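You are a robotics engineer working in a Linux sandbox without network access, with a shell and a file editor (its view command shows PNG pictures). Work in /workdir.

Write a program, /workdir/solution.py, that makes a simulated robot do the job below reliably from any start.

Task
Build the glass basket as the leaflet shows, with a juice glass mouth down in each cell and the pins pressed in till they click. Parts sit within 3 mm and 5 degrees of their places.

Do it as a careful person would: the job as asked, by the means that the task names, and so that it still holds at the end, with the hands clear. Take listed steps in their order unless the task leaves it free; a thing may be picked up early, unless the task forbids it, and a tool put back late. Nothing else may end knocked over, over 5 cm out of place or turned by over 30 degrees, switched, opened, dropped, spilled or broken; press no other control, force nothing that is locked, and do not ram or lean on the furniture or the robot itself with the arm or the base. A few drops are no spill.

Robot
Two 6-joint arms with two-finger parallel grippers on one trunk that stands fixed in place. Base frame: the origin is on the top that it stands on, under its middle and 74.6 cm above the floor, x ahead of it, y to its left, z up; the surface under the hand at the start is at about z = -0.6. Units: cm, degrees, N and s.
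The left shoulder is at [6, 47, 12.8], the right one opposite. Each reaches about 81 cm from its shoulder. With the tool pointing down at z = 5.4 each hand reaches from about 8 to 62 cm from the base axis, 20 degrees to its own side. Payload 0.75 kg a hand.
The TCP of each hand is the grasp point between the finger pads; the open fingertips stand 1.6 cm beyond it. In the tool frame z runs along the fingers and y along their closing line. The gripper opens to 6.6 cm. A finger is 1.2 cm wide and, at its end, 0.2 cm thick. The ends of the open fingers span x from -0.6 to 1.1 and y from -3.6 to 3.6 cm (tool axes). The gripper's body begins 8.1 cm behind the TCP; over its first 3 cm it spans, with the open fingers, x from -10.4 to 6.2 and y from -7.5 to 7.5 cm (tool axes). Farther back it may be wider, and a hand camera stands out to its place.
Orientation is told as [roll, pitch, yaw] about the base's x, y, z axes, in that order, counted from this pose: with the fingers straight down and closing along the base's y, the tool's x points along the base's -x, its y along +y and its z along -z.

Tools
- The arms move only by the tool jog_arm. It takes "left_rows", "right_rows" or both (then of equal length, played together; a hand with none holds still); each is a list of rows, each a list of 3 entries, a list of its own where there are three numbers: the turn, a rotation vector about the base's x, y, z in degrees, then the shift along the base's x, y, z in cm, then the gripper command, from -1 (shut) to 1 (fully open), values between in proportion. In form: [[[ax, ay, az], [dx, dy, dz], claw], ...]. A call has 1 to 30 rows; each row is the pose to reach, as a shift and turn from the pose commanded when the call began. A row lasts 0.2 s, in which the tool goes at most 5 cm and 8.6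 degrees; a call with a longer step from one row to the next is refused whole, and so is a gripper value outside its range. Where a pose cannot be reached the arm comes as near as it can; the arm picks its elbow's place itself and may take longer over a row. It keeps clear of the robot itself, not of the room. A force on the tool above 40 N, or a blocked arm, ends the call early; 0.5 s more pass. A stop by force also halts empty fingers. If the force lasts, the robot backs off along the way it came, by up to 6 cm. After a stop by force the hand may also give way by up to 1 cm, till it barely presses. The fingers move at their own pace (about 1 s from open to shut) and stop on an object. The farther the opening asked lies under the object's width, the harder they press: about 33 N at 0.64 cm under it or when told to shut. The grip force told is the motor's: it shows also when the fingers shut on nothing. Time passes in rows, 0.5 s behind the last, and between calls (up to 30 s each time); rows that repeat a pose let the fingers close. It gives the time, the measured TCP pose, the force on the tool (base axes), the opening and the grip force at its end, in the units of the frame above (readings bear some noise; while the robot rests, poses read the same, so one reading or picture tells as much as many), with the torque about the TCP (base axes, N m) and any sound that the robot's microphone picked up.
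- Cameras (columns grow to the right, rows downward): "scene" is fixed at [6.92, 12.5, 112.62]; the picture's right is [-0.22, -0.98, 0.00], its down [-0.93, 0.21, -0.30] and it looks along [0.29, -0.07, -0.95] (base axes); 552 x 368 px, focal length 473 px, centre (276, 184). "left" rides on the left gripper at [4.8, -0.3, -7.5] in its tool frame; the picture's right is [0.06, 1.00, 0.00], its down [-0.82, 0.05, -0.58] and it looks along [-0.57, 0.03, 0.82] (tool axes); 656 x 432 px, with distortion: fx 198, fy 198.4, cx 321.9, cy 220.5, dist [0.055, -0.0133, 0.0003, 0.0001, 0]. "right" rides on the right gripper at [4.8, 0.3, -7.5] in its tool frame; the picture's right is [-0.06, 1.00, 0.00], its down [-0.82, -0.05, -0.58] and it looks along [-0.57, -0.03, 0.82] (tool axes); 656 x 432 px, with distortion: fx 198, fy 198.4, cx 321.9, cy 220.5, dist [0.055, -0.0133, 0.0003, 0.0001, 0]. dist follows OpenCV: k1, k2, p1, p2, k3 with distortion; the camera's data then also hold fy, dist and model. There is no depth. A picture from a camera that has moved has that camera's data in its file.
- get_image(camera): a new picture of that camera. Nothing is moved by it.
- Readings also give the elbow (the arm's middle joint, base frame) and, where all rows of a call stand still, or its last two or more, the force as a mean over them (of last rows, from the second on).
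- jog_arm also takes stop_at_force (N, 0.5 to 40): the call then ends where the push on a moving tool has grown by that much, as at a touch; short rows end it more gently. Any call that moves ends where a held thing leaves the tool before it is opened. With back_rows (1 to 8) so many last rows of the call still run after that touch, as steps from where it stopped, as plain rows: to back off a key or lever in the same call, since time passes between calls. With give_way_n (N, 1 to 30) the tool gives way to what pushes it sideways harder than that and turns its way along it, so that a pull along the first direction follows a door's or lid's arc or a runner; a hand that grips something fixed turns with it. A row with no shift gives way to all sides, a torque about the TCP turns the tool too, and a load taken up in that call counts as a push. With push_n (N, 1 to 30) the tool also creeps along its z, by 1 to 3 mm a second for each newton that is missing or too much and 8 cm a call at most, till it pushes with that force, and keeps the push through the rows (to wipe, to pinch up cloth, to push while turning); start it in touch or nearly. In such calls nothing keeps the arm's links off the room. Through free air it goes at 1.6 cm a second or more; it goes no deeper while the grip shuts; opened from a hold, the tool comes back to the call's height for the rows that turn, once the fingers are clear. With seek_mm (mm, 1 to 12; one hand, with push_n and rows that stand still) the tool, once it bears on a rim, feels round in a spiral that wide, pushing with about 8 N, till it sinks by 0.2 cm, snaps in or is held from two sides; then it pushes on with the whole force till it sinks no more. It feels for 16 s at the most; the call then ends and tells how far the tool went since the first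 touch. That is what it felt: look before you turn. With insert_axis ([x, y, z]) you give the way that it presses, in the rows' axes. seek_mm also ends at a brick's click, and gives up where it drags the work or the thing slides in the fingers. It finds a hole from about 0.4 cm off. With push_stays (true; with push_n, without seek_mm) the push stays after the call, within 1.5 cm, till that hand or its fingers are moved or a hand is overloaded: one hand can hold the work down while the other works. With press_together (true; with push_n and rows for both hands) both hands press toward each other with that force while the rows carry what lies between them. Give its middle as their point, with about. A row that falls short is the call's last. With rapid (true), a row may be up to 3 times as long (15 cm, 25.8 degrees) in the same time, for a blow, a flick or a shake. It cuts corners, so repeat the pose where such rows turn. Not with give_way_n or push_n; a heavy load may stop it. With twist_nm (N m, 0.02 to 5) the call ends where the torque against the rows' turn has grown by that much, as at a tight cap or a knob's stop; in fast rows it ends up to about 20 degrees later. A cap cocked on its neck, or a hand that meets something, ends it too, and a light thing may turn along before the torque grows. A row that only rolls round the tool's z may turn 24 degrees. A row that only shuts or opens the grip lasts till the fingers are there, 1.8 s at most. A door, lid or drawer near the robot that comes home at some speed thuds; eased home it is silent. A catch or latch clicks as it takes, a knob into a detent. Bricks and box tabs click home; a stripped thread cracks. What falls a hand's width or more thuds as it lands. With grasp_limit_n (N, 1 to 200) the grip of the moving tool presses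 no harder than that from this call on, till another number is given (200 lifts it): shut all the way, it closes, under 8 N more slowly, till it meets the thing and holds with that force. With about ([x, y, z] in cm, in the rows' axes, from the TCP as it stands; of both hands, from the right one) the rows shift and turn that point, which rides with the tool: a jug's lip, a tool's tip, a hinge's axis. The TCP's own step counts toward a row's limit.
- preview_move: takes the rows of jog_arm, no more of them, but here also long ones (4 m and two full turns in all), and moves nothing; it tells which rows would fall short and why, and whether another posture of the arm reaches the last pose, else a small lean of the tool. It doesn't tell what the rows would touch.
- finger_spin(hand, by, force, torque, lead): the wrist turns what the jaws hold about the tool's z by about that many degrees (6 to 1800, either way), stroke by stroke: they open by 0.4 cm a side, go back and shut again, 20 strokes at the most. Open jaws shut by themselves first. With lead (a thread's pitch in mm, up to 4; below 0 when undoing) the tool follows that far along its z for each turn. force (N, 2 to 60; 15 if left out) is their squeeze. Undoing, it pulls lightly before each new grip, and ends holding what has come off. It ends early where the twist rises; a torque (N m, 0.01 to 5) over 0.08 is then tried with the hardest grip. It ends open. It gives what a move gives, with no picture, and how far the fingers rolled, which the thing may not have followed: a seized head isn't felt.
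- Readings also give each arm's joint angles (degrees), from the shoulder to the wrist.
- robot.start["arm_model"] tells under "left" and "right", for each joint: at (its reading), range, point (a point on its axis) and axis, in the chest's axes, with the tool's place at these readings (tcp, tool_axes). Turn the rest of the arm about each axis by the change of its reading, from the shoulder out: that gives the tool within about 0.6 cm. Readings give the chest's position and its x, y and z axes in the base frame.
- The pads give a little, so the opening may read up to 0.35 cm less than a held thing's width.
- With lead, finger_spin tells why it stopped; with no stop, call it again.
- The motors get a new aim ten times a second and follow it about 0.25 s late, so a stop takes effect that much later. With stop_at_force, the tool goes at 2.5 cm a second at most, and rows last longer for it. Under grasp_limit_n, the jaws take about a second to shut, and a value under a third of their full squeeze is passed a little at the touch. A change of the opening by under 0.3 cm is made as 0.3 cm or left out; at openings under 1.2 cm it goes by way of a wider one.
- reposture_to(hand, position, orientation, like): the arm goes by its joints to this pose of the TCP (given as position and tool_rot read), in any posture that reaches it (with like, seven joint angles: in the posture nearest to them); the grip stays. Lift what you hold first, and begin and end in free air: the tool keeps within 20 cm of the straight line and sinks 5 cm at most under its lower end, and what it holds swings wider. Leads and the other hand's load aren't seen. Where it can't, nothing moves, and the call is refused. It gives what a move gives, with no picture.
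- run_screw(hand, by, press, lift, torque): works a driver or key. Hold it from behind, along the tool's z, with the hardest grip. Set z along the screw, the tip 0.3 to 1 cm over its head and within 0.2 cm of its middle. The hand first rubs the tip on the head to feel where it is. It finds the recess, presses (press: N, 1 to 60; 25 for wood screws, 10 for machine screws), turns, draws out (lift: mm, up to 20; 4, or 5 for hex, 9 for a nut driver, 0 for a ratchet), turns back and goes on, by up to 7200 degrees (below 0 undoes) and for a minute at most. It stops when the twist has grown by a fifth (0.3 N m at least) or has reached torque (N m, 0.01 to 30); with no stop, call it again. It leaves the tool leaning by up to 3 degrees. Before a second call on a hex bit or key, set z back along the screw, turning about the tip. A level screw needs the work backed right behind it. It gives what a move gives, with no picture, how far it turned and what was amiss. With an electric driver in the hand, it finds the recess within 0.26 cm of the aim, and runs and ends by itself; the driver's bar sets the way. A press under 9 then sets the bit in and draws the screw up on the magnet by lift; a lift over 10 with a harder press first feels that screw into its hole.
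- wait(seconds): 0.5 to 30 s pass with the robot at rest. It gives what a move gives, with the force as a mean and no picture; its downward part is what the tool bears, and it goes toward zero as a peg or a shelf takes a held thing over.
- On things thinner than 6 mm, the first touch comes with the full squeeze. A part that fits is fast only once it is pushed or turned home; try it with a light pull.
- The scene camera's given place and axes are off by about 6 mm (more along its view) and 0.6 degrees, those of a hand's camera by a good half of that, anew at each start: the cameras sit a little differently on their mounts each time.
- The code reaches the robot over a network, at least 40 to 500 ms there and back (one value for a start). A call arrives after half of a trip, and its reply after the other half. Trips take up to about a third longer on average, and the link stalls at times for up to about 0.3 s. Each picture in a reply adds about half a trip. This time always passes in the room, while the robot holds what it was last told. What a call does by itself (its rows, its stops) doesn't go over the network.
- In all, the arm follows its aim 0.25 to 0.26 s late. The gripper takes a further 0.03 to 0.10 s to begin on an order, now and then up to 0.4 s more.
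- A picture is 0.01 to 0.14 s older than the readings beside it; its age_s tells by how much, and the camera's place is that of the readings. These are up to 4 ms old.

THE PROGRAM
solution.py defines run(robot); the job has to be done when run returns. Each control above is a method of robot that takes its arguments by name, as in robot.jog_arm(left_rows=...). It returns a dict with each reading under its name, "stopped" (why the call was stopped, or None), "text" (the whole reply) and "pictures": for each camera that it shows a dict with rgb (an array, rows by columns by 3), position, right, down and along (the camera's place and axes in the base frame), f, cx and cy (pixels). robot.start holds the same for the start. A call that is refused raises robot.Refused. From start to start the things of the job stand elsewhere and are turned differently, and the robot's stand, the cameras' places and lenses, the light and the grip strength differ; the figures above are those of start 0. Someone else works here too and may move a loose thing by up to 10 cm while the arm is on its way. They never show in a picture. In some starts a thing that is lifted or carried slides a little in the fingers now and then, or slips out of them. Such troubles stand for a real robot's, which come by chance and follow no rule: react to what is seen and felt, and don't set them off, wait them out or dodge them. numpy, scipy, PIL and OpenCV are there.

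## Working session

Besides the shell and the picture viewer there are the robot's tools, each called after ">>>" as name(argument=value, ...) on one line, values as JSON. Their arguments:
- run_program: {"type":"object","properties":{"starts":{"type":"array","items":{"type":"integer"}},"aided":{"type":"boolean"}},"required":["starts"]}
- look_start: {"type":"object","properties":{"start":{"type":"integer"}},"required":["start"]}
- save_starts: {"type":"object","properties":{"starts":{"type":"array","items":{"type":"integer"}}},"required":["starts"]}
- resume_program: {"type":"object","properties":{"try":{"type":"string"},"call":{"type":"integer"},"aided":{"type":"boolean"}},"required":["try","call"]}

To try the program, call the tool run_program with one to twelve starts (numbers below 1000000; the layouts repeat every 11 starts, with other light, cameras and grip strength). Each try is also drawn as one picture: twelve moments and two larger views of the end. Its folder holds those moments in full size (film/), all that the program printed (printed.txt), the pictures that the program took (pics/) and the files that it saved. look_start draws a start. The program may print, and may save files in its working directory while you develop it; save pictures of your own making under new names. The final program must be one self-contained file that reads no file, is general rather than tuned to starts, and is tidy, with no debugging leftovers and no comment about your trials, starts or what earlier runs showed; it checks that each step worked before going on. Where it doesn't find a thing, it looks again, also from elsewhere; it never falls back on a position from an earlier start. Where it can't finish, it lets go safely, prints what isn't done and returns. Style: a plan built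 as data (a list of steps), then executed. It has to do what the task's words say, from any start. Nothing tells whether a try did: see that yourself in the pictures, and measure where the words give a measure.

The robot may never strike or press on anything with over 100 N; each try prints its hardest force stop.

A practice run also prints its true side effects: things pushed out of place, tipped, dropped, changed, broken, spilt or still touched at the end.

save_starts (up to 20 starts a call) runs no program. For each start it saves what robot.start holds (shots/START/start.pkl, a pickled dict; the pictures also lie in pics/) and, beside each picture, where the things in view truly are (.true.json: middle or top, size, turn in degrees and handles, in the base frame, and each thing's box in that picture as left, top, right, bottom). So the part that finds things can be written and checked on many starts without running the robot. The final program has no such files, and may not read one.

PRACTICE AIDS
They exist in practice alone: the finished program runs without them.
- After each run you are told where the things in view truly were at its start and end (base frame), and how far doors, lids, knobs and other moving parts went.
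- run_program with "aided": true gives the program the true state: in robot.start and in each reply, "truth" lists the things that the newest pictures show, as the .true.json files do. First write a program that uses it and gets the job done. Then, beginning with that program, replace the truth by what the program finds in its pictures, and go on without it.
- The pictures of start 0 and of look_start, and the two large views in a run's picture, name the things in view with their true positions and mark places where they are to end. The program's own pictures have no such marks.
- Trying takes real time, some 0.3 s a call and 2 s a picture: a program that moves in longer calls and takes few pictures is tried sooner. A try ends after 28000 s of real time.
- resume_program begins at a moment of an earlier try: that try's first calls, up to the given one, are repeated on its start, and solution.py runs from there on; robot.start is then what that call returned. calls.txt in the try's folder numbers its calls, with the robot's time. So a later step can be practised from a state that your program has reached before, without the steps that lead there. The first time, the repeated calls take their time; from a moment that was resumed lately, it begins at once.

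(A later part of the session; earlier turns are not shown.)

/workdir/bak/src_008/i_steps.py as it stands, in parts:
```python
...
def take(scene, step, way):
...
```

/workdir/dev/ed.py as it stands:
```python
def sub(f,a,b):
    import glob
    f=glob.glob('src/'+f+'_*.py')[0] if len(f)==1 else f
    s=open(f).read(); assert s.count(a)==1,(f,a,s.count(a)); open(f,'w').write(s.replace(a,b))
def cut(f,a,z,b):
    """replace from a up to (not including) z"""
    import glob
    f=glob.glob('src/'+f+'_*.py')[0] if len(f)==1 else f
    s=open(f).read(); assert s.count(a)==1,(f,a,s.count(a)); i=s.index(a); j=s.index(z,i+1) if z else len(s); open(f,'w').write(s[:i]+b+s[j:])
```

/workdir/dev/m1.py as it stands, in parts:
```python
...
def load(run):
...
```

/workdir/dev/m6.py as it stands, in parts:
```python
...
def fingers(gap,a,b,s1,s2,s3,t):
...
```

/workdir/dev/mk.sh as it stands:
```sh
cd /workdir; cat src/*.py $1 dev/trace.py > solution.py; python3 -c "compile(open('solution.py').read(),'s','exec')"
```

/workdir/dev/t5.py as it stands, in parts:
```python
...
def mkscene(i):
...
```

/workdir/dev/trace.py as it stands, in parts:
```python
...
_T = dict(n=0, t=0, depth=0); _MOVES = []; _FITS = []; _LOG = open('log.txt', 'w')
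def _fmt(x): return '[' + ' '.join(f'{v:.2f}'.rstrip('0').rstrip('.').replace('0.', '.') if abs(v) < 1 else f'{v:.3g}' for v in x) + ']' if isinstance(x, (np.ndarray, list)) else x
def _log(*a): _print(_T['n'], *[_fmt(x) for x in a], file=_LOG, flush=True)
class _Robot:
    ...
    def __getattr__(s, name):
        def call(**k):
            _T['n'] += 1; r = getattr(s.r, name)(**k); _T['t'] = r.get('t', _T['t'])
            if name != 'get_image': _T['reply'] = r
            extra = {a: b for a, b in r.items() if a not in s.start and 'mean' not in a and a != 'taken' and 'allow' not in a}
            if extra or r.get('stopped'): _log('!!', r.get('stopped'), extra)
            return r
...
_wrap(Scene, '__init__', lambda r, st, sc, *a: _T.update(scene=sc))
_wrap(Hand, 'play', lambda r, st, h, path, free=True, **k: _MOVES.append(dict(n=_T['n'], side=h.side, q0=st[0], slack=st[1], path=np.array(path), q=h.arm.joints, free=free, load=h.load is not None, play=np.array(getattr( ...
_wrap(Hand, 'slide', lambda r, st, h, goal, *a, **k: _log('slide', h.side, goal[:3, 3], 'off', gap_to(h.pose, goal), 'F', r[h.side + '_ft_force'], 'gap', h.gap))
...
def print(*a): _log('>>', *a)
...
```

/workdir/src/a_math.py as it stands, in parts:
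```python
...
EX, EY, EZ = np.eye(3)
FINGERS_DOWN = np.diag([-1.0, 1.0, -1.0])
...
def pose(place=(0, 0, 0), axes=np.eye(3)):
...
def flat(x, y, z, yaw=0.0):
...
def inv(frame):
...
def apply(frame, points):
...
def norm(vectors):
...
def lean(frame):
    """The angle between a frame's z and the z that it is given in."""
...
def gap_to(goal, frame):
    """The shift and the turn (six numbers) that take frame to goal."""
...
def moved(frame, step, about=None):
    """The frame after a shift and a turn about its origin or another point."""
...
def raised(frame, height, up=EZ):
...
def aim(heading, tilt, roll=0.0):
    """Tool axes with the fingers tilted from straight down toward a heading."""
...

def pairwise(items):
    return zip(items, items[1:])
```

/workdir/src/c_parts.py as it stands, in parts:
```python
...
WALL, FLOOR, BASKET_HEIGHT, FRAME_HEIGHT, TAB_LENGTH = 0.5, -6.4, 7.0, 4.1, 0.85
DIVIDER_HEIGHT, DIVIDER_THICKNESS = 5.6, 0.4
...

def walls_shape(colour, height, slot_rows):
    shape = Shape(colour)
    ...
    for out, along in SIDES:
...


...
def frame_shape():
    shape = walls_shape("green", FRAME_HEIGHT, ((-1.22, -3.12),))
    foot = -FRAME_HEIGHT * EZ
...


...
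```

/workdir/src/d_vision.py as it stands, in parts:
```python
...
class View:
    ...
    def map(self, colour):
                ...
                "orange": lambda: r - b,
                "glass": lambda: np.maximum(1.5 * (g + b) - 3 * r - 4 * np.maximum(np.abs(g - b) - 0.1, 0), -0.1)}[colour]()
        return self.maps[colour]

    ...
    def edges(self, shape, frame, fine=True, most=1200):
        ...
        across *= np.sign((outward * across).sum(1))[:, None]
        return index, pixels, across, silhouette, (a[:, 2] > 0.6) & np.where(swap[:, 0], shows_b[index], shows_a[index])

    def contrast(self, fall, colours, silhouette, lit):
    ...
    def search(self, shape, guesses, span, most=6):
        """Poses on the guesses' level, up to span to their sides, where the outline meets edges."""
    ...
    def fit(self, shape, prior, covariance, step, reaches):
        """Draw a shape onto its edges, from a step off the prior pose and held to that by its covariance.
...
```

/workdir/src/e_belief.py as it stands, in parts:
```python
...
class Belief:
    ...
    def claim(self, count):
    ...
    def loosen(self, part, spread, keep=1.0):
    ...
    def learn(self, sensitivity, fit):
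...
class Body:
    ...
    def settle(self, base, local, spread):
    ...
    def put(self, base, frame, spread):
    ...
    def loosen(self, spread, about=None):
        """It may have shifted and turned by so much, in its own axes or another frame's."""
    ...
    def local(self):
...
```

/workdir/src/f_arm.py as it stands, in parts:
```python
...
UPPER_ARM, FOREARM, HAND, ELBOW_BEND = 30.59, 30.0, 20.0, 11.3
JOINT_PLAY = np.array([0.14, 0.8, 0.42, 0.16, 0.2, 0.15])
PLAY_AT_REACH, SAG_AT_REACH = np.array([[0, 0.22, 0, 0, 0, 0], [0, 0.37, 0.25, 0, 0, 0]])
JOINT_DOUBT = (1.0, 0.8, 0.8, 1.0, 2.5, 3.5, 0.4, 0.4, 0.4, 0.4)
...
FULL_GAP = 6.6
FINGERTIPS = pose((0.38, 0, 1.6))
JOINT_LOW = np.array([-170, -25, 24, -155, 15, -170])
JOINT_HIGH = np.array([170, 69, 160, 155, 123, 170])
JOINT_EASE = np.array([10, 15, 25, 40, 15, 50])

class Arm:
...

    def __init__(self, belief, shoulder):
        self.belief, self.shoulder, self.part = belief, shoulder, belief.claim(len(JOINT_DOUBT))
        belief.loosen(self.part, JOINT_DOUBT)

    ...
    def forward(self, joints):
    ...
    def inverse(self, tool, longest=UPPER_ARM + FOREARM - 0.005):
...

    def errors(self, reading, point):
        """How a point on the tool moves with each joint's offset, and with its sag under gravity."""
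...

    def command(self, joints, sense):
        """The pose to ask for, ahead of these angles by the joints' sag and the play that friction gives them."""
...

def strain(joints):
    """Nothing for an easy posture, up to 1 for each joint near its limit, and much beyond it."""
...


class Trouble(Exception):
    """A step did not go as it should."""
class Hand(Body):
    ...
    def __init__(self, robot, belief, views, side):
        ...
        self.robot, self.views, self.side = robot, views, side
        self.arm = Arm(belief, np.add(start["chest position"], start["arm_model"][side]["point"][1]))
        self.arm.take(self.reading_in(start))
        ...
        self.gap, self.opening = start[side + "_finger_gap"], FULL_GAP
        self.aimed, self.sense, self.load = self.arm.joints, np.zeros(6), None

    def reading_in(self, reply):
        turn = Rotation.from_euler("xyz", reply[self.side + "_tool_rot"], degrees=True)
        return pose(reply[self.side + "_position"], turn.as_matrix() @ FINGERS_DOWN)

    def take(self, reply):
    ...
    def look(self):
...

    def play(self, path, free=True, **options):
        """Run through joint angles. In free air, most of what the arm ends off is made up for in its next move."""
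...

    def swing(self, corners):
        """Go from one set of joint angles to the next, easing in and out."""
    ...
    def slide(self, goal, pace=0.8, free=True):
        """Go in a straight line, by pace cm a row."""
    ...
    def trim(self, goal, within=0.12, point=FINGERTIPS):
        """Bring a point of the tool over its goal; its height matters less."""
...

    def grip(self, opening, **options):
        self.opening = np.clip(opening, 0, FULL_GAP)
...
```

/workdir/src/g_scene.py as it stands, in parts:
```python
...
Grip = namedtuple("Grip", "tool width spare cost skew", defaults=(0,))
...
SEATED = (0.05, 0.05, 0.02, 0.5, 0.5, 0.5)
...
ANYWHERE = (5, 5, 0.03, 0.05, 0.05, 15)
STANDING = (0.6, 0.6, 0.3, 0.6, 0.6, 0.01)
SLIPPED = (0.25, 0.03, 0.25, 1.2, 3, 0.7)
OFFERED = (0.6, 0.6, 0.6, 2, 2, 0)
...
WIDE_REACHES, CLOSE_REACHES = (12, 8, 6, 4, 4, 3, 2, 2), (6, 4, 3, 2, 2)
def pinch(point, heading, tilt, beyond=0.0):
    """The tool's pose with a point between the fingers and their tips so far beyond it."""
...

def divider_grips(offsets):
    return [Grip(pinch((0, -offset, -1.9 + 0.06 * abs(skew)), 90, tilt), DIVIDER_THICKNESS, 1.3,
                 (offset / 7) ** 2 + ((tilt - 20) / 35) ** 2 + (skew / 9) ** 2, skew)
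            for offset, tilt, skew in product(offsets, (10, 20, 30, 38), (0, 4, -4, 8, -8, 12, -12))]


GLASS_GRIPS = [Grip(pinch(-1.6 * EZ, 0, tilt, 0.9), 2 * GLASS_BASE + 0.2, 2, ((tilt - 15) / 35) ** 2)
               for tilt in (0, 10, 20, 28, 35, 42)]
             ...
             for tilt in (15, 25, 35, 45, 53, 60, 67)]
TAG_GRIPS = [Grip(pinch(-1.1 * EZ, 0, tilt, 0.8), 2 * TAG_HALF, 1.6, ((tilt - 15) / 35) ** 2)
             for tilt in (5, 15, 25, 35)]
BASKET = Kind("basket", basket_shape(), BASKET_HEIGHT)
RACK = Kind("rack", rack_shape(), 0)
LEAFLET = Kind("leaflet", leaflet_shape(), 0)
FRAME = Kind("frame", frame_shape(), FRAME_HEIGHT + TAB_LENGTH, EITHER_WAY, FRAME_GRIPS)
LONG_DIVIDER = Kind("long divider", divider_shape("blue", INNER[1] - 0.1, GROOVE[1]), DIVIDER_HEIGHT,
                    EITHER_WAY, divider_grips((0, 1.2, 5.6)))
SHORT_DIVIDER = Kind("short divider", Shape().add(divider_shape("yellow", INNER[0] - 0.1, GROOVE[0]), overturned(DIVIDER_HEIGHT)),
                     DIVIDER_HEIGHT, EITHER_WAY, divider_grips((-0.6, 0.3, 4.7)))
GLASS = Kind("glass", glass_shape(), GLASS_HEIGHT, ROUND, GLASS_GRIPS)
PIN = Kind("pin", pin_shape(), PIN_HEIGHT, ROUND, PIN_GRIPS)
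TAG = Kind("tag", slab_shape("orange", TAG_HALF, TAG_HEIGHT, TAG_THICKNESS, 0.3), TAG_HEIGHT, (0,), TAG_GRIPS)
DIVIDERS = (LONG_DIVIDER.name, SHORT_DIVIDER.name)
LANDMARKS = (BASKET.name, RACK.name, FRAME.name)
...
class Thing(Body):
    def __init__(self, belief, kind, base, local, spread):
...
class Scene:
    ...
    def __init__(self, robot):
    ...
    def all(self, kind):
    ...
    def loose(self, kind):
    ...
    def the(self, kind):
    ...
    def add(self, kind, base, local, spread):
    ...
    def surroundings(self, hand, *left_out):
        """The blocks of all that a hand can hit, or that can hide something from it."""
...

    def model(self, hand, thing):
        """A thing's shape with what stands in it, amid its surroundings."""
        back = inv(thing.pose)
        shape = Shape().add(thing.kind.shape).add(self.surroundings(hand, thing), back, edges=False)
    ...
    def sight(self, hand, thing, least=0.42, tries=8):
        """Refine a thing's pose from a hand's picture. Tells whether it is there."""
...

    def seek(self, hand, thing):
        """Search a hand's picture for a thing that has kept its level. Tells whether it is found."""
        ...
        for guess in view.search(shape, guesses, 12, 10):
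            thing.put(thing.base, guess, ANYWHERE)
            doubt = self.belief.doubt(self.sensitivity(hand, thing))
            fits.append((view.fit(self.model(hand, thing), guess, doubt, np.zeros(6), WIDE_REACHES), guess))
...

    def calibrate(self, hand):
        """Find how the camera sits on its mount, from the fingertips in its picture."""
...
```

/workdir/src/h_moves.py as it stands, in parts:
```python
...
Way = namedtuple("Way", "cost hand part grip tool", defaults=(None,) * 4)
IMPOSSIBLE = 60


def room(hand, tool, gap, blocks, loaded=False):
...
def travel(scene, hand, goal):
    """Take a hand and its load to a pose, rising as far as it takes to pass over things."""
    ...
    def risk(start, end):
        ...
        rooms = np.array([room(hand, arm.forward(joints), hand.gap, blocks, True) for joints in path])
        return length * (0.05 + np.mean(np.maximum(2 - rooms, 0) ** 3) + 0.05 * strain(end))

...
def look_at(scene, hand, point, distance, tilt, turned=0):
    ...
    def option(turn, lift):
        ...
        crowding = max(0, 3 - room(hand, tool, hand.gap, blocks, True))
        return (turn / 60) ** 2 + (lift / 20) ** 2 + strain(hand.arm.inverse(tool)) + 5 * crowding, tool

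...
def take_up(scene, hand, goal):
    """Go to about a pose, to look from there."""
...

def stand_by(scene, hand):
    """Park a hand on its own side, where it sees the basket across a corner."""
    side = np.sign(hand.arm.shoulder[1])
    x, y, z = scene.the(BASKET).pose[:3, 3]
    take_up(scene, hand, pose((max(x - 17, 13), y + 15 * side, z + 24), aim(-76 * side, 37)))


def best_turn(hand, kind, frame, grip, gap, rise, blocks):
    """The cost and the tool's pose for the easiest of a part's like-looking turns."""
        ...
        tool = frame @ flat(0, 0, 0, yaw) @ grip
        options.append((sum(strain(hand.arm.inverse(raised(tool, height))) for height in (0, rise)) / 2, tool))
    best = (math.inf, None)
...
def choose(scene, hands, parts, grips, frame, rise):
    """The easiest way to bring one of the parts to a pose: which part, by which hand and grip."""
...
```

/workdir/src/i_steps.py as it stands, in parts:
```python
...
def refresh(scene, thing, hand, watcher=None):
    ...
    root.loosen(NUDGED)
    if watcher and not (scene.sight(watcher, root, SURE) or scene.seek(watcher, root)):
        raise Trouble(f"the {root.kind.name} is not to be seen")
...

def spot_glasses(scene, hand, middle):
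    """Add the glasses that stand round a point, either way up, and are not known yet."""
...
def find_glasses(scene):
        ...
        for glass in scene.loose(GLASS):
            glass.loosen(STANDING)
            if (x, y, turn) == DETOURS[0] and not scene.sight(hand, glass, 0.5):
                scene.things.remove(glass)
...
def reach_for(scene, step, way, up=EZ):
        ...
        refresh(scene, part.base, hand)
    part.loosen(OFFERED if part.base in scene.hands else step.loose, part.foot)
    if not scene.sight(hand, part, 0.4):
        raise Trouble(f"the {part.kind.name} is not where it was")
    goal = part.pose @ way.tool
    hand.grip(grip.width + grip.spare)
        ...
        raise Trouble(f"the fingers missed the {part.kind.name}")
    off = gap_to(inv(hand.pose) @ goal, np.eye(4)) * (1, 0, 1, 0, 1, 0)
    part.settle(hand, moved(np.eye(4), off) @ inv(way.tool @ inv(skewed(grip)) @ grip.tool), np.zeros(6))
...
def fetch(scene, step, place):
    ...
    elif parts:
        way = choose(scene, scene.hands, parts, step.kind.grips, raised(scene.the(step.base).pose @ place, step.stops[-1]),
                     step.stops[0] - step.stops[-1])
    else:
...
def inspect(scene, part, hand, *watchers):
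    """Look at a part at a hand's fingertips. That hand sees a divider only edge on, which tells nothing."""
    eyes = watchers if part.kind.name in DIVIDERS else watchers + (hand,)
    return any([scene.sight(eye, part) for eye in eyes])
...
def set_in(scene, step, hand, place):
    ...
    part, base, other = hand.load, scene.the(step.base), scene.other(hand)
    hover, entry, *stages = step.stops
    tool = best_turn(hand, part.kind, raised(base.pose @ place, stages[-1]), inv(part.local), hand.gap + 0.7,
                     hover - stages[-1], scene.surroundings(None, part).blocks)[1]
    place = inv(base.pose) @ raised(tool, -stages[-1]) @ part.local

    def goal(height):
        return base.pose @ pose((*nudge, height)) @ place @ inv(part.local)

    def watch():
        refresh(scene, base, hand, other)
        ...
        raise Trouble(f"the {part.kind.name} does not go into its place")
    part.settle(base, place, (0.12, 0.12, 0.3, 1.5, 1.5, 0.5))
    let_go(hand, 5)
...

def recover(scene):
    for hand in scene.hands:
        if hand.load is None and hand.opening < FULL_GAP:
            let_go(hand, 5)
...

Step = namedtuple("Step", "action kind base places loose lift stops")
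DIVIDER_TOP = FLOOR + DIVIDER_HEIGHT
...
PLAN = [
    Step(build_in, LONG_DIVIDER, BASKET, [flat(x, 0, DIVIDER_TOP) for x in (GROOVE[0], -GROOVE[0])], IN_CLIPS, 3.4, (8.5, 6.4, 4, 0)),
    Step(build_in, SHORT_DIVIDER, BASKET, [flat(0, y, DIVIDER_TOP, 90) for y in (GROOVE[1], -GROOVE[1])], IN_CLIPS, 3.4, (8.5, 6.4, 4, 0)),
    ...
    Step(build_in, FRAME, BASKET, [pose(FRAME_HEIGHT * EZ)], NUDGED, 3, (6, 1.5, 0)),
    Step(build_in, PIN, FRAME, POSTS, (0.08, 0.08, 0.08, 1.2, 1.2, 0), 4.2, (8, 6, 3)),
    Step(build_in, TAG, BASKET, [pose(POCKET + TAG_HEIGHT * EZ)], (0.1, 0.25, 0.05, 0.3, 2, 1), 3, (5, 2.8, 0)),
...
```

View /workdir/v/a.png

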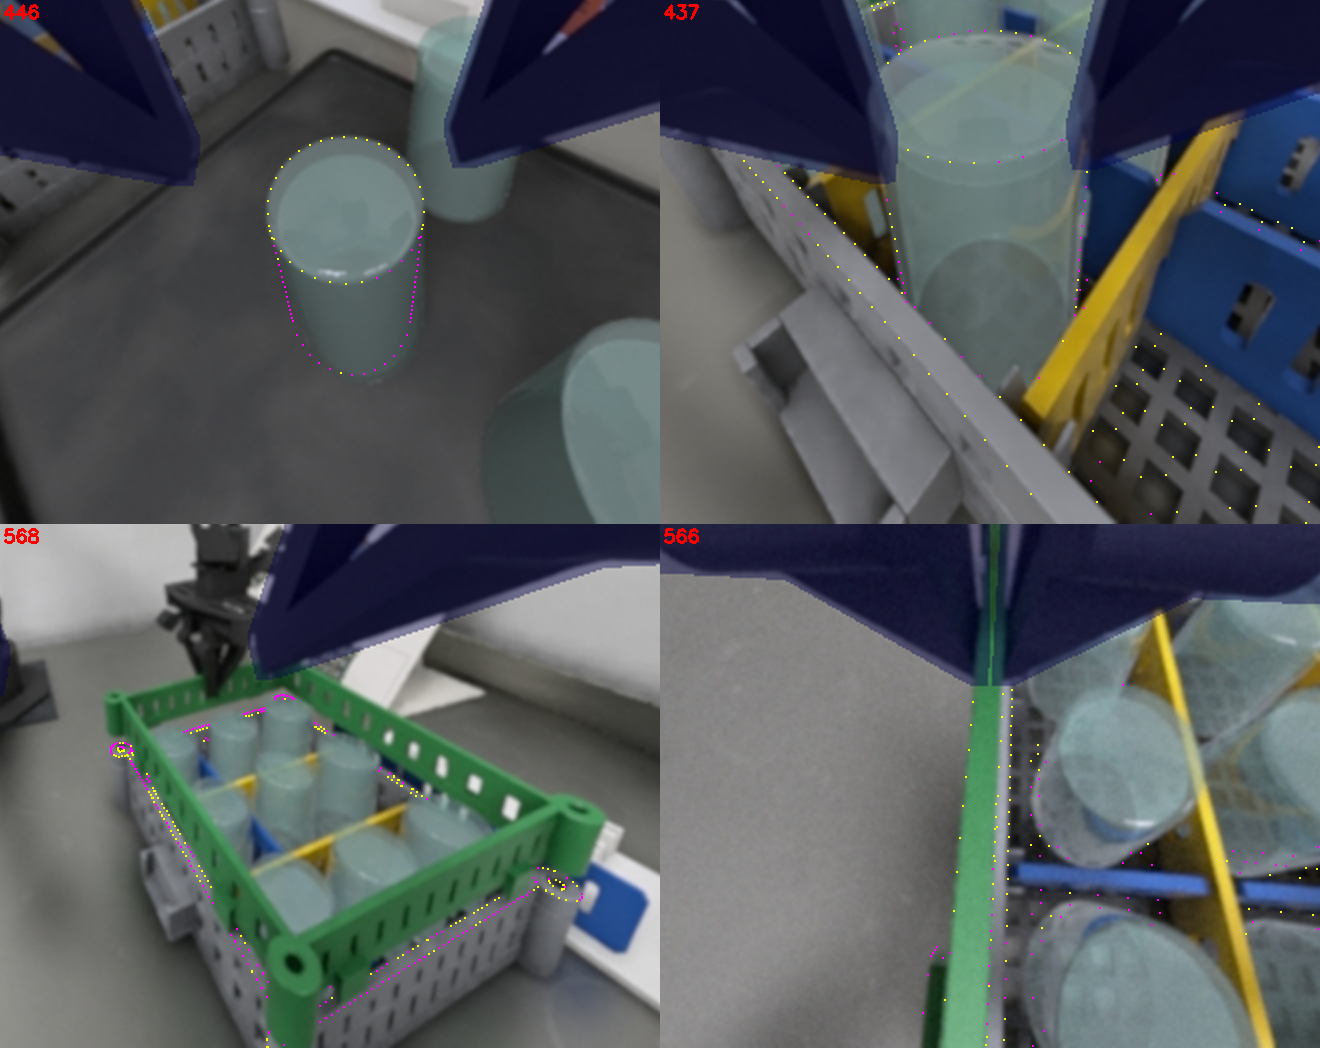

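>>> run_program(starts=[0,4])

```text
start 0: the program ran to its end; ended at 1 s after 8 calls; force stops 0; side effects: none; picture: runs/012_start0/film.png
truly, at the start (base frame, cm): 
truly, at the end (base frame, cm): 
built 0 troubles 0

start 4: the program ran to its end; ended at 2 s after 8 calls; force stops 0; side effects: none; picture: runs/012_start4/film.png
truly, at the start (base frame, cm): 
truly, at the end (base frame, cm): 
built 0 troubles 0
```

```bash
cd /workdir && cat runs/012_start[04]/log.txt | sed 's/row 1.*short by/short by/' | cut -c1-110 | grep -v cal; python3 dev/show.py 011_start4 1 4 565:300,150,600,420
```

```text
1 !! None {'left hand would fall short': 'short by 59.8 cm and 0.0 degrees; no clear posture reaches the last 
1 left (60, 0, 0) 43.27 43.2 left hand would fall short: short by 59.8 cm and 0.0 degrees; no clear posture re
2 !! None {'left hand would fall short': 'short by 59.9 cm and 0.0 degrees; no clear posture reaches the last 
2 left (0, np.float64(-60.0), 0) 51.53 51.42 left hand would fall short: short by 59.9 cm and 0.0 degrees; no 
3 !! None {'left hand would fall short': 'short by 59.9 cm and 0.0 degrees; no clear posture reaches the last 
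3 left (0, 0, 60) 43.37 43.32 left hand would fall short: short by 59.9 cm and 0.0 degrees; no clear posture r
4 !! None {'left hand would fall short': 'short by 63.9 cm and 0.0 degrees; no clear posture reaches the last 
4 left (40, np.float64(-40.0), -30) 48.41 48.31 left hand would fall short: short by 63.9 cm and 0.0 degrees; 
4 [35.2 2.96 22.2] [.3 .1 -.2]
5 !! None {'right hand would fall short': 'short by 45.0 cm and 0.0 degrees; no clear posture reaches the last
5 right (60, 0, 0) 41.51 41.21 right hand would fall short: short by 45.0 cm and 0.0 degrees; no clear posture
6 !! None {'right hand would fall short': 'short by 30.4 cm and 0.0 degrees; no clear posture reaches the last
6 right (0, np.float64(60.0), 0) 22.56 22.36 right hand would fall short: short by 30.4 cm and 0.0 degrees; no
7 !! None {'right hand would fall short': 'short by 44.9 cm and 0.0 degrees; no clear posture reaches the last
7 right (0, 0, 60) 36.6 36.48 right hand would fall short: short by 44.9 cm and 0.0 degrees; no clear posture 
8 !! None {'right hand would fall short': 'short by 38.9 cm and 0.0 degrees; no clear posture reaches the last
8 right (40, np.float64(40.0), -30) 30.65 30.34 right hand would fall short: short by 38.9 cm and 0.0 degrees;
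8 [43.1 -38.9 22.1] [-.2 .9 .1]
1 !! None {'left hand would fall short': 'short by 52.3 cm and 0.0 degrees; no clear posture reaches the last 
1 left (60, 0, 0) 40.23 39.94 left hand would fall short: short by 52.3 cm and 0.0 degrees; no clear posture r
2 !! None {'left hand would fall short': 'short by 53.9 cm and 0.0 degrees; no clear posture reaches the last 
2 left (0, np.float64(-60.0), 0) 46.18 45.87 left hand would fall short: short by 53.9 cm and 0.0 degrees; no 
3 !! None {'left hand would fall short': 'short by 52.7 cm and 0.0 degrees; no clear posture reaches the last 
3 left (0, 0, 60) 40.89 40.73 left hand would fall short: short by 52.7 cm and 0.0 degrees; no clear posture r
4 !! None {'left hand would fall short': 'short by 56.1 cm and 0.0 degrees; no clear posture reaches the last 
4 left (40, np.float64(-40.0), -30) 43.6 43.25 left hand would fall short: short by 56.1 cm and 0.0 degrees; n
4 [34.1 8.64 22.3] [.8 .6 -.4]
5 !! None {'right hand would fall short': 'short by 44.4 cm and 0.0 degrees; no clear posture reaches the last
5 right (60, 0, 0) 35.34 35.08 right hand would fall short: short by 44.4 cm and 0.0 degrees; no clear posture
6 !! None {'right hand would fall short': 'short by 46.2 cm and 0.0 degrees; no clear posture reaches the last
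6 right (0, np.float64(60.0), 0) 38.18 37.91 right hand would fall short: short by 46.2 cm and 0.0 degrees; no
7 !! None {'right hand would fall short': 'short by 50.5 cm and 0.0 degrees; no clear posture reaches the last
7 right (0, 0, 60) 41.67 41.55 right hand would fall short: short by 50.5 cm and 0.0 degrees; no clear posture
8 !! None {'right hand would fall short': 'short by 44.8 cm and 0.0 degrees; no clear posture reaches the last
8 right (40, np.float64(40.0), -30) 34.04 33.72 right hand would fall short: short by 44.8 cm and 0.0 degrees;
8 [30.3 -18.2 27.7] [-.7 .6 .2]
```

View /workdir/v/a.png

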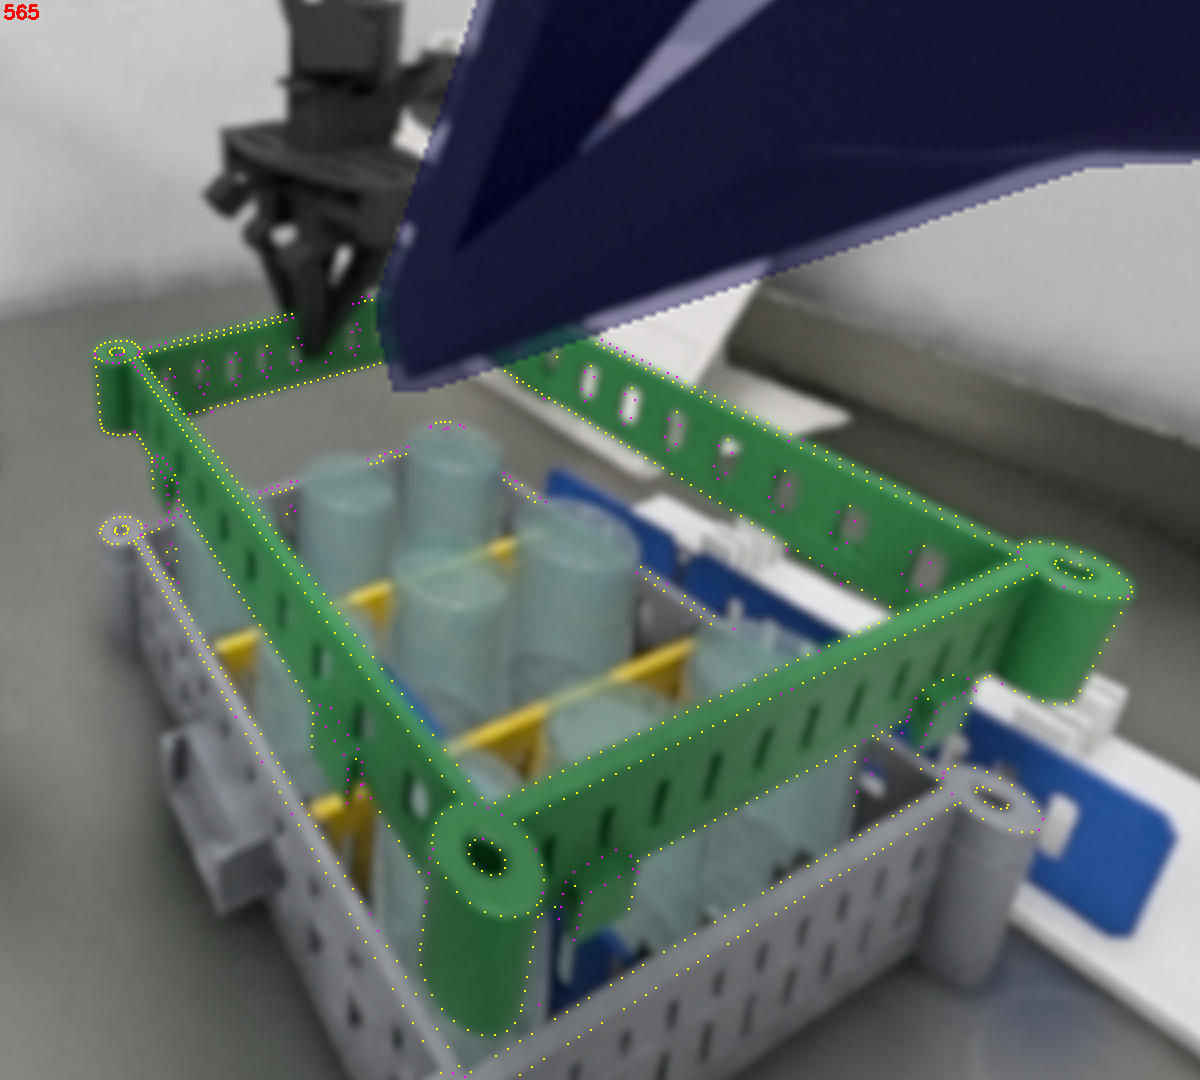

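```bash
cd /workdir && cat > /tmp/p.py <<'E'
import sys; sys.path.insert(0,'dev')
from ed import *
# vision
sub('d','''        return index, pixels, across, silhouette, (a[:, 2] > 0.6) & np.where(swap[:, 0], shows_b[index], shows_a[index])
''','''        lit = (a[:, 2] > 0.6) & np.where(swap[:, 0], shows_b[index], shows_a[index])
        telling = silhouette | lit | (shape.colours[index] == "grey")
        return [values[telling] for values in (index, pixels, across, silhouette, lit)]
''')
sub('d','''"glass": lambda: np.maximum(1.5 * (g + b) - 3 * r - 4 * np.maximum(np.abs(g - b) - 0.1, 0), -0.1)}[colour]()''',
'''"glass": lambda: np.maximum(1.5 * (g + b) - 3 * r - 4 * np.maximum(np.abs(g - b) - 0.1, 0), -0.1) / np.sqrt(g + 0.1),
            }[colour]()''')
sub('c','walls_shape("green", FRAME_HEIGHT, ((-1.22, -3.12),))','walls_shape("green", FRAME_HEIGHT)')
sub('c','height, slot_rows):','height, slot_rows=()):')
# arm
sub('f','JOINT_LOW = np.array([-170, -25, 24, -155, 15, -170])','JOINT_LOW = np.array([-170, -18, 29, -155, 15, -170])')
sub('f','JOINT_EASE = np.array([10, 15, 25','JOINT_EASE = np.array([10, 10, 22')
sub('f','''        self.aimed, self.sense, self.load = self.arm.joints, np.zeros(6), None

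    def reading_in(self, reply):
        turn = Rotation.from_euler("xyz", reply[self.side + "_tool_rot"], degrees=True)
        return pose(reply[self.side + "_position"], turn.as_matrix() @ FINGERS_DOWN)
''','''        self.aimed, self.sense, self.bias, self.load = self.arm.joints, np.zeros(6), -JOINT_SAG, None
        unsagged = tool_axes(5 * np.round(np.divide(start[side + "_tool_rot"], 5)))
        self.command = pose(apply(self.arm.reading, -HAND * EZ), unsagged) @ pose(HAND * EZ)

    def reading_in(self, reply):
        return pose(reply[self.side + "_position"], tool_axes(reply[self.side + "_tool_rot"]))
''')
sub('a','def pairwise','''def tool_axes(roll_pitch_yaw):
    return Rotation.from_euler("xyz", roll_pitch_yaw, degrees=True).as_matrix() @ FINGERS_DOWN


def pairwise''')
sub('f','PLAY_AT_REACH, SAG_AT_REACH = np.array([[0, 0.22, 0, 0, 0, 0], [0, 0.37, 0.25, 0, 0, 0]])','''JOINT_SAG = np.array([0, 0.5, 0, 0, 0.8, 0])
PLAY_AT_REACH = np.array([0, 0.22, 0, 0, 0, 0])
SAG_AT_REACH = np.array([0, 0.37, 0.25, 0, 0, 0])''')
cut('f','    def play(self','    def swing','''    def send(self, commands):
        """Play the commanded poses as rows."""
        for first in range(0, len(commands), 30):
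            batch, claw = commands[first:first + 30], float(2 * self.opening / FULL_GAP - 1)
            ways = np.round([gap_to(command, self.command) for command in batch], 4).tolist()
            reply = self.robot.jog_arm(**{self.side + "_rows": [[way[3:], way[:3], claw] for way in ways]})
            self.take(reply)
            hitch = reply["stopped"] or next((key for key in reply if "out of reach" in key), None)
            self.command = self.arm.reading if hitch else batch[-1]
            if hitch:
                raise Trouble(hitch)
        return reply

    def play(self, path, free=True):
        """Run through joint angles. In free air, most of what the arm ends off is made up for from then on."""
        commands, last = [self.command], self.arm.joints if free else self.aimed
        for joints in path:
            step, last = joints - last, joints
            self.sense = self.sense + np.minimum(np.abs(step) / 0.15, 1) ** 2 * (np.sign(step) - self.sense)
            start, way = commands[-1], gap_to(self.arm.command(joints + self.bias, self.sense), commands[-1])
            count = math.ceil(max(norm(way[:3]) / 4.9, norm(way[3:]) / 8.4, 1e-3))
            commands += [moved(start, way * (k + 1) / count) for k in range(count)]
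        reply = self.send(commands[1:])
        self.aimed, self.bias = last, np.clip(self.bias + 0.7 * free * (last - self.arm.joints), -4, 4)
        return reply

''')
cut('f','    def grip(self',None,'''    def grip(self, opening):
        self.opening = np.clip(opening, 0, FULL_GAP)
        self.send([self.command] * 3)
''')
cut('g','def divider_grips','GLASS_GRIPS','''def divider_grips(offsets):
    return [Grip(pinch((0, -offset, -2.6 + 0.07 * (offset + abs(skew))), 90, tilt), DIVIDER_THICKNESS, 1.2,
                 (offset / 7) ** 2 + ((tilt - 20) / 35) ** 2 + (skew / 7) ** 2, skew)
            for offset, tilt, skew in product(offsets, (10, 20, 30, 38, 46), (0, 4, -4, 8, -8, 12, -12))]


''')
sub('g','divider_grips((-0.6, 0.3, 4.7))','divider_grips((-0.6, 4.7, 7.0))')
sub('g','TAG_GRIPS = [','PRESS_GRIPS = [Grip(pinch(0 * EZ, 0, tilt, -0.008 * tilt), 0, 0, (tilt / 15) ** 2) for tilt in (0, 8, 16, 24)]\nTAG_GRIPS = [')
sub('g','DIVIDERS = (LONG_DIVIDER.name, SHORT_DIVIDER.name)','HELD_EDGE_ON = (LONG_DIVIDER.name, SHORT_DIVIDER.name, FRAME.name)')
sub('i','in DIVIDERS','in HELD_EDGE_ON')
sub('i','That hand sees a divider only edge on, which tells nothing.','What that hand sees only edge on tells it nothing.')
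cut('g','    def seek(','    def calibrate','''    def seek(self, hand, thing, least=0.55):
        """Search a hand's picture for a thing that has kept its level. Tells whether it is found."""
        view, before = hand.look(), thing.pose
        sensitivity = self.sensitivity(hand, thing)
        doubt = self.belief.doubt(sensitivity) + np.diag(ANYWHERE) ** 2
        guesses = [moved(before, np.r_[0, 0, 0, yaw * EZ]) for yaw in range(-32, 33, 4)]
        fits = [(view.fit(self.model(hand, thing, guess), guess, doubt, np.zeros(6), WIDE_REACHES), guess)
                for guess in view.search(self.model(hand, thing), guesses, 12, 10)]
        best, guess = max(fits, key=lambda entry: entry[0].score * min(1, entry[0].count / 60))
        if view.fit(self.model(hand, thing), before, doubt, np.zeros(6), CLOSE_REACHES).score > best.score - 0.08:
            if self.sight(hand, thing, least):
                return True
        if best.score < least or best.count < 30:
            return False
        thing.shift_to(guess)
        self.belief.learn(self.sensitivity(hand, thing), best)
        return True

''')
sub('g','''    def model(self, hand, thing):
        """A thing's shape with what stands in it, amid its surroundings."""
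        back = inv(thing.pose)''','''    def model(self, hand, thing, frame=None):
        """A thing's shape with what stands in it, amid its surroundings."""
        back = inv(thing.pose if frame is None else frame)''')
sub('g','        thing.shift_to(guess)\n','        thing.put(thing.base, guess, ANYWHERE)\n')
cut('h','def stand_by','def best_turn','''def stand_by(scene, hand):
    """Park a hand on its own side, where it sees the basket across a corner."""
    offset, heading = LOOKOUTS[hand.side]
    place = np.clip(scene.the(BASKET).pose[:3, 3] + offset, (13, -25, 0), (47, 32, 40))
    take_up(scene, hand, pose(place, aim(heading, 37)))


''')
sub('h','IMPOSSIBLE = 60\n','IMPOSSIBLE = 60\nLOOKOUTS = {"left": ((12, 17, 22), -97), "right": ((-17, -16, 24), 72)}\n')
sub('i','scene.seek(watcher, root)','scene.seek(watcher, root, 0.4)')
sub('i','            glass.loosen(STANDING)\n','            stand_up(scene, glass)\n')
sub('i','def spot_glasses','''def stand_up(scene, glass):
    """Take a loose glass to be upright and about where it was seen."""
    axes = glass.local[:3, :3].round()
    glass.settle(scene.table, pose(glass.local[:3, 3], axes), STANDING)


def spot_glasses''')
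sub('i','''    part.loosen(OFFERED if part.base in scene.hands else step.loose, part.foot)
''','''    part.loosen(OFFERED if part.base in scene.hands else step.loose, part.foot)
    if part.kind is GLASS and part.base is scene.table:
        stand_up(scene, part)
''')
sub('g','STANDING = (0.6, 0.6, 0.3, 0.6, 0.6, 0.01)','STANDING = (0.5, 0.5, 0.25, 0.3, 0.3, 0.01)')
sub('i','''raised(scene.the(step.base).pose @ place, step.stops[-1]),
                     step.stops[0] - step.stops[-1])''','''raised(scene.the(step.base).pose @ place, step.drop),
                     step.stops[0] - step.drop)''')
cut('i','    hover, entry, *stages','    def goal','''    hover, entry, *stages = step.stops
    blocks = scene.surroundings(None, part).blocks
    tool = best_turn(hand, part.kind, raised(base.pose @ place, step.drop), inv(part.local), hand.gap + 0.7,
                     hover - step.drop, blocks)[1]
    place = inv(base.pose) @ raised(tool, -step.drop) @ part.local
    while stages[-1] < step.drop and room(hand, raised(tool, stages[-1] - step.drop), hand.gap + 0.7, blocks) < 0.45:
        stages[-1] += 0.5

''')
sub('i','''def recover(scene):
    for hand in scene.hands:
''','''def press_home(scene, step, place):
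    """Press a pin down with the shut fingers."""
    base = scene.the(step.base)
    pin = min(scene.all(PIN), key=lambda pin: norm((pin.pose - base.pose @ place)[:3, 3]))
    way = choose(scene, scene.hands, [pin], PRESS_GRIPS, base.pose @ place, 3)
    hand, other = way.hand, scene.other(way.hand)
    stand_by(scene, other)
    travel(scene, hand, raised(pin.pose @ way.tool, 4))
    refresh(scene, base, hand, other)
    pin.loosen(step.loose)
    inspect(scene, pin, hand, other)
    print("before", gap_to(pin.local, place).round(2))
    goal = pin.pose @ way.tool
    hand.grip(0)
    hand.trim(raised(goal, 0.8))
    for depth in np.arange(0, 5, 0.5):
        reply = hand.slide(raised(goal, -depth), 0.25, free=False)
        if norm(reply[hand.side + "_ft_force"]) > 30 or "click" in reply["text"]:
            break
    hand.slide(raised(goal, 4))
    hand.grip(FULL_GAP)
    refresh(scene, base, hand, other)
    pin.settle(base, place, step.loose)
    inspect(scene, pin, hand, other)
    print("after", gap_to(pin.local, place).round(2))


def recover(scene):
    for hand in scene.hands:
        if hand.load and hand.gap < 0.15:
            hand.load.settle(*hand.load.origin, SEATED)
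            hand.load = None
''')
sub('i','    off = gap_to(inv(hand.pose) @ goal','    part.origin = part.base, part.local\n    off = gap_to(inv(hand.pose) @ goal')
sub('i','lift stops")','lift stops drop", defaults=(0, (), 0))')
s=open('src/i_steps.py').read().replace('(8.5, 6.4, 4, 0))','(8.5, 6.4, 4, 0), 2)').replace('(8, 6, 3)),','(8, 6, 2.5), 3),\n    Step(press_home, PIN, FRAME, POSTS, (0.05, 0.05, 0.6, 0.5, 0.5, 0)),')
s=s.replace('part.settle(base, place, (0.12, 0.12, 0.3, 1.5, 1.5, 0.5))','part.settle(base, place, (0.12, 0.12, 0.3 + 0.3 * stages[-1], 1.5, 1.5, 0.5))')
open('src/i_steps.py','w').write(s)
sub('dev/trace.py',"play=np.array(getattr(h, 'lead', JOINT_PLAY))","C=h.command, sense=h.sense")
sub('dev/trace.py',"if name != 'get_image': _T['reply'] = r","if name != 'get_image': _T['reply'] = r; 'click' in r['text'] and _log('!! CLICK', [l for l in r['text'].split(chr(10)) if 'click' in l])")
sub('dev/trace.py',"_log('!!', r.get('stopped'), extra)","_log('!!', r.get('stopped') or str(extra)[:200])")
sub('dev/trace.py',"if isinstance(x, (np.ndarray, list))","if isinstance(x, (np.ndarray, list)) and not isinstance(x[0], str)")
E
python3 /tmp/p.py; cat > dev/t8.py <<'E'
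from t5 import *
for i in range(11):
    sc=mkscene(i); R=sc.the(RACK); B=sc.the(BASKET); sc.add(LEAFLET,sc.table,R.local@flat(1,35.7,0),SEATED); t=time.time(); print(i,end=' ')
    for st in PLAN:
        if st.kind is GLASS:
            for P in st.places: sc.add(GLASS,B,P,SEATED)
            continue
        for P in st.places:
            b=sc.the(st.base)
            try:
              if st.action is press_home: w=choose(sc,sc.hands,[min(sc.all(PIN),key=lambda p:norm((p.local-P)[:3,3]))],PRESS_GRIPS,b.pose@P,3)
              else: w=choose(sc,sc.hands,sc.loose(st.kind),st.kind.grips,raised(b.pose@P,st.drop),st.stops[0]-st.drop)
            except Trouble: print('| XXX',st.kind.name,end=''); continue
            tip=w.grip.tool@FINGERTIPS
            if w.cost>.9: print(f'| {st.kind.name[:2]} {w.cost:.1f}{w.hand.side[0]} o{-tip[1,3]:.0f} t{180-lean(tip):.0f} s{w.grip.skew} e{w.hand.arm.inverse(raised(w.part.pose@w.tool,3.4))[2]:.0f}',end=' ')
            w.part.settle(b,P,SEATED); w.part.built_in=True
    print('%.0fs'%(time.time()-t),*[h.arm.inverse(pose(np.clip(B.pose[:3,3]+LOOKOUTS[h.side][0],(13,-25,0),(47,32,40)),aim(LOOKOUTS[h.side][1],37)))[1:3].round() for h in sc.hands])
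E
python3 dev/t8.py
```

```text
0 | sh 1.4r o5 t30 s-4 e39 | sh 2.2r o7 t38 s-4 e39 | fr 1.3l o-12 t0 s0 e129 2s [18. 63.] [-31. 112.]
1 | sh 1.0l o-1 t38 s4 e47 | sh 3.6l o-1 t38 s12 e44 | fr 1.3l o-12 t0 s0 e131 | pi 2.4r o-0 t67 s0 e93 | pi 1.2r o-0 t16 s0 e48 2s [15. 66.] [-19. 102.]
2 | sh 1.0r o-1 t38 s-4 e43 | sh 1.6r o-1 t46 s-4 e38 | fr 1.3l o-12 t0 s0 e130 2s [21. 56.] [-32. 111.]
3 | sh 2.2r o7 t38 s-4 e39 | fr 1.3l o-12 t0 s0 e132 2s [ 2. 86.] [-16. 101.]
4 | sh 1.4l o-1 t38 s4 e34 | sh 5.2r o7 t46 s-8 e32 | fr 1.2l o-12 t10 s0 e119 | pi 2.5r o-0 t67 s0 e73 | pi 1.2r o-0 t16 s0 e47 2s [15. 67.] [-16. 100.]
5 | sh 1.4r o5 t30 s-4 e43 | sh 2.2r o7 t38 s-4 e41 | fr 1.2l o-12 t10 s0 e132 2s [12. 71.] [-33. 112.]
6 | sh 1.1l o-1 t38 s4 e41 | sh 3.9l o-1 t38 s12 e36 | fr 1.4l o-12 t0 s0 e136 | pi 0.9r o-0 t53 s0 e72 2s [10. 73.] [-25. 107.]
7 | sh 4.3l o-1 t46 s12 e36 | sh 1.9r o7 t38 s0 e43 | fr 1.2l o-12 t10 s0 e125 | pi 1.5r o-0 t60 s0 e55 | ta 1.0r o-0 t25 s0 e96 2s [13. 70.] [-19. 102.]
8 | fr 1.3l o-12 t0 s0 e132 1s [ 5. 82.] [-20. 105.]
9 | sh 1.6l o-1 t38 s4 e31 | sh 2.0r o7 t38 s-4 e46 | fr 1.2l o-12 t10 s0 e129 | pi 1.7r o-0 t60 s0 e54 2s [13. 71.] [-18. 103.]
10 | sh 1.0l o-1 t38 s4 e43 | sh 3.6r o7 t38 s-8 e31 | fr 1.4l o-12 t0 s0 e138 | pi 1.5r o-0 t60 s0 e68 2s [16. 66.] [-22. 106.]
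```

```bash
cd /workdir && cat > /tmp/p.py <<'E'
import sys,re; sys.path.insert(0,'dev')
from ed import *
cut('f','def strain(joints)','class Trouble','')
sub('f','    def errors(self','''    def strain(self, tool):
        """Nothing for an easy posture, up to 1 for each joint near its limit, and much beyond it."""
        joints = self.inverse(tool)
        spare = np.minimum(joints - self.lowest, JOINT_HIGH - joints) / JOINT_EASE
        return (np.maximum(1 - spare, 0) ** 2 + 100 * np.maximum(-spare, 0)).sum()

    def errors(self''')
sub('f','''    def __init__(self, belief, shoulder):
        self.belief, self.shoulder, self.part = belief, shoulder, belief.claim(len(JOINT_DOUBT))''','''    def __init__(self, belief, shoulder, lowest):
        self.belief, self.shoulder, self.lowest, self.part = belief, shoulder, lowest, belief.claim(len(JOINT_DOUBT))''')
sub('f','["point"][1]))','["point"][1]), JOINT_LOW[side])')
sub('f','JOINT_LOW = np.array([-170, -18, 29, -155, 15, -170])','JOINT_LOW = {"left": (-170, -18, 29, -155, 15, -170),  # this elbow has a wall behind it\n             "right": (-170, -36, 29, -155, 15, -170)}')
sub('h','0.05 * strain(end)','0.05 * arm.strain(arm.forward(end))')
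sub('h','strain(hand.arm.inverse(tool))','hand.arm.strain(tool)')
sub('h','strain(hand.arm.inverse(raised(tool, height)))','hand.arm.strain(raised(tool, height))')
E
python3 /tmp/p.py; grep -n "strain" src/*.py | wc -l; sh dev/mk.sh
```

```text
4
```

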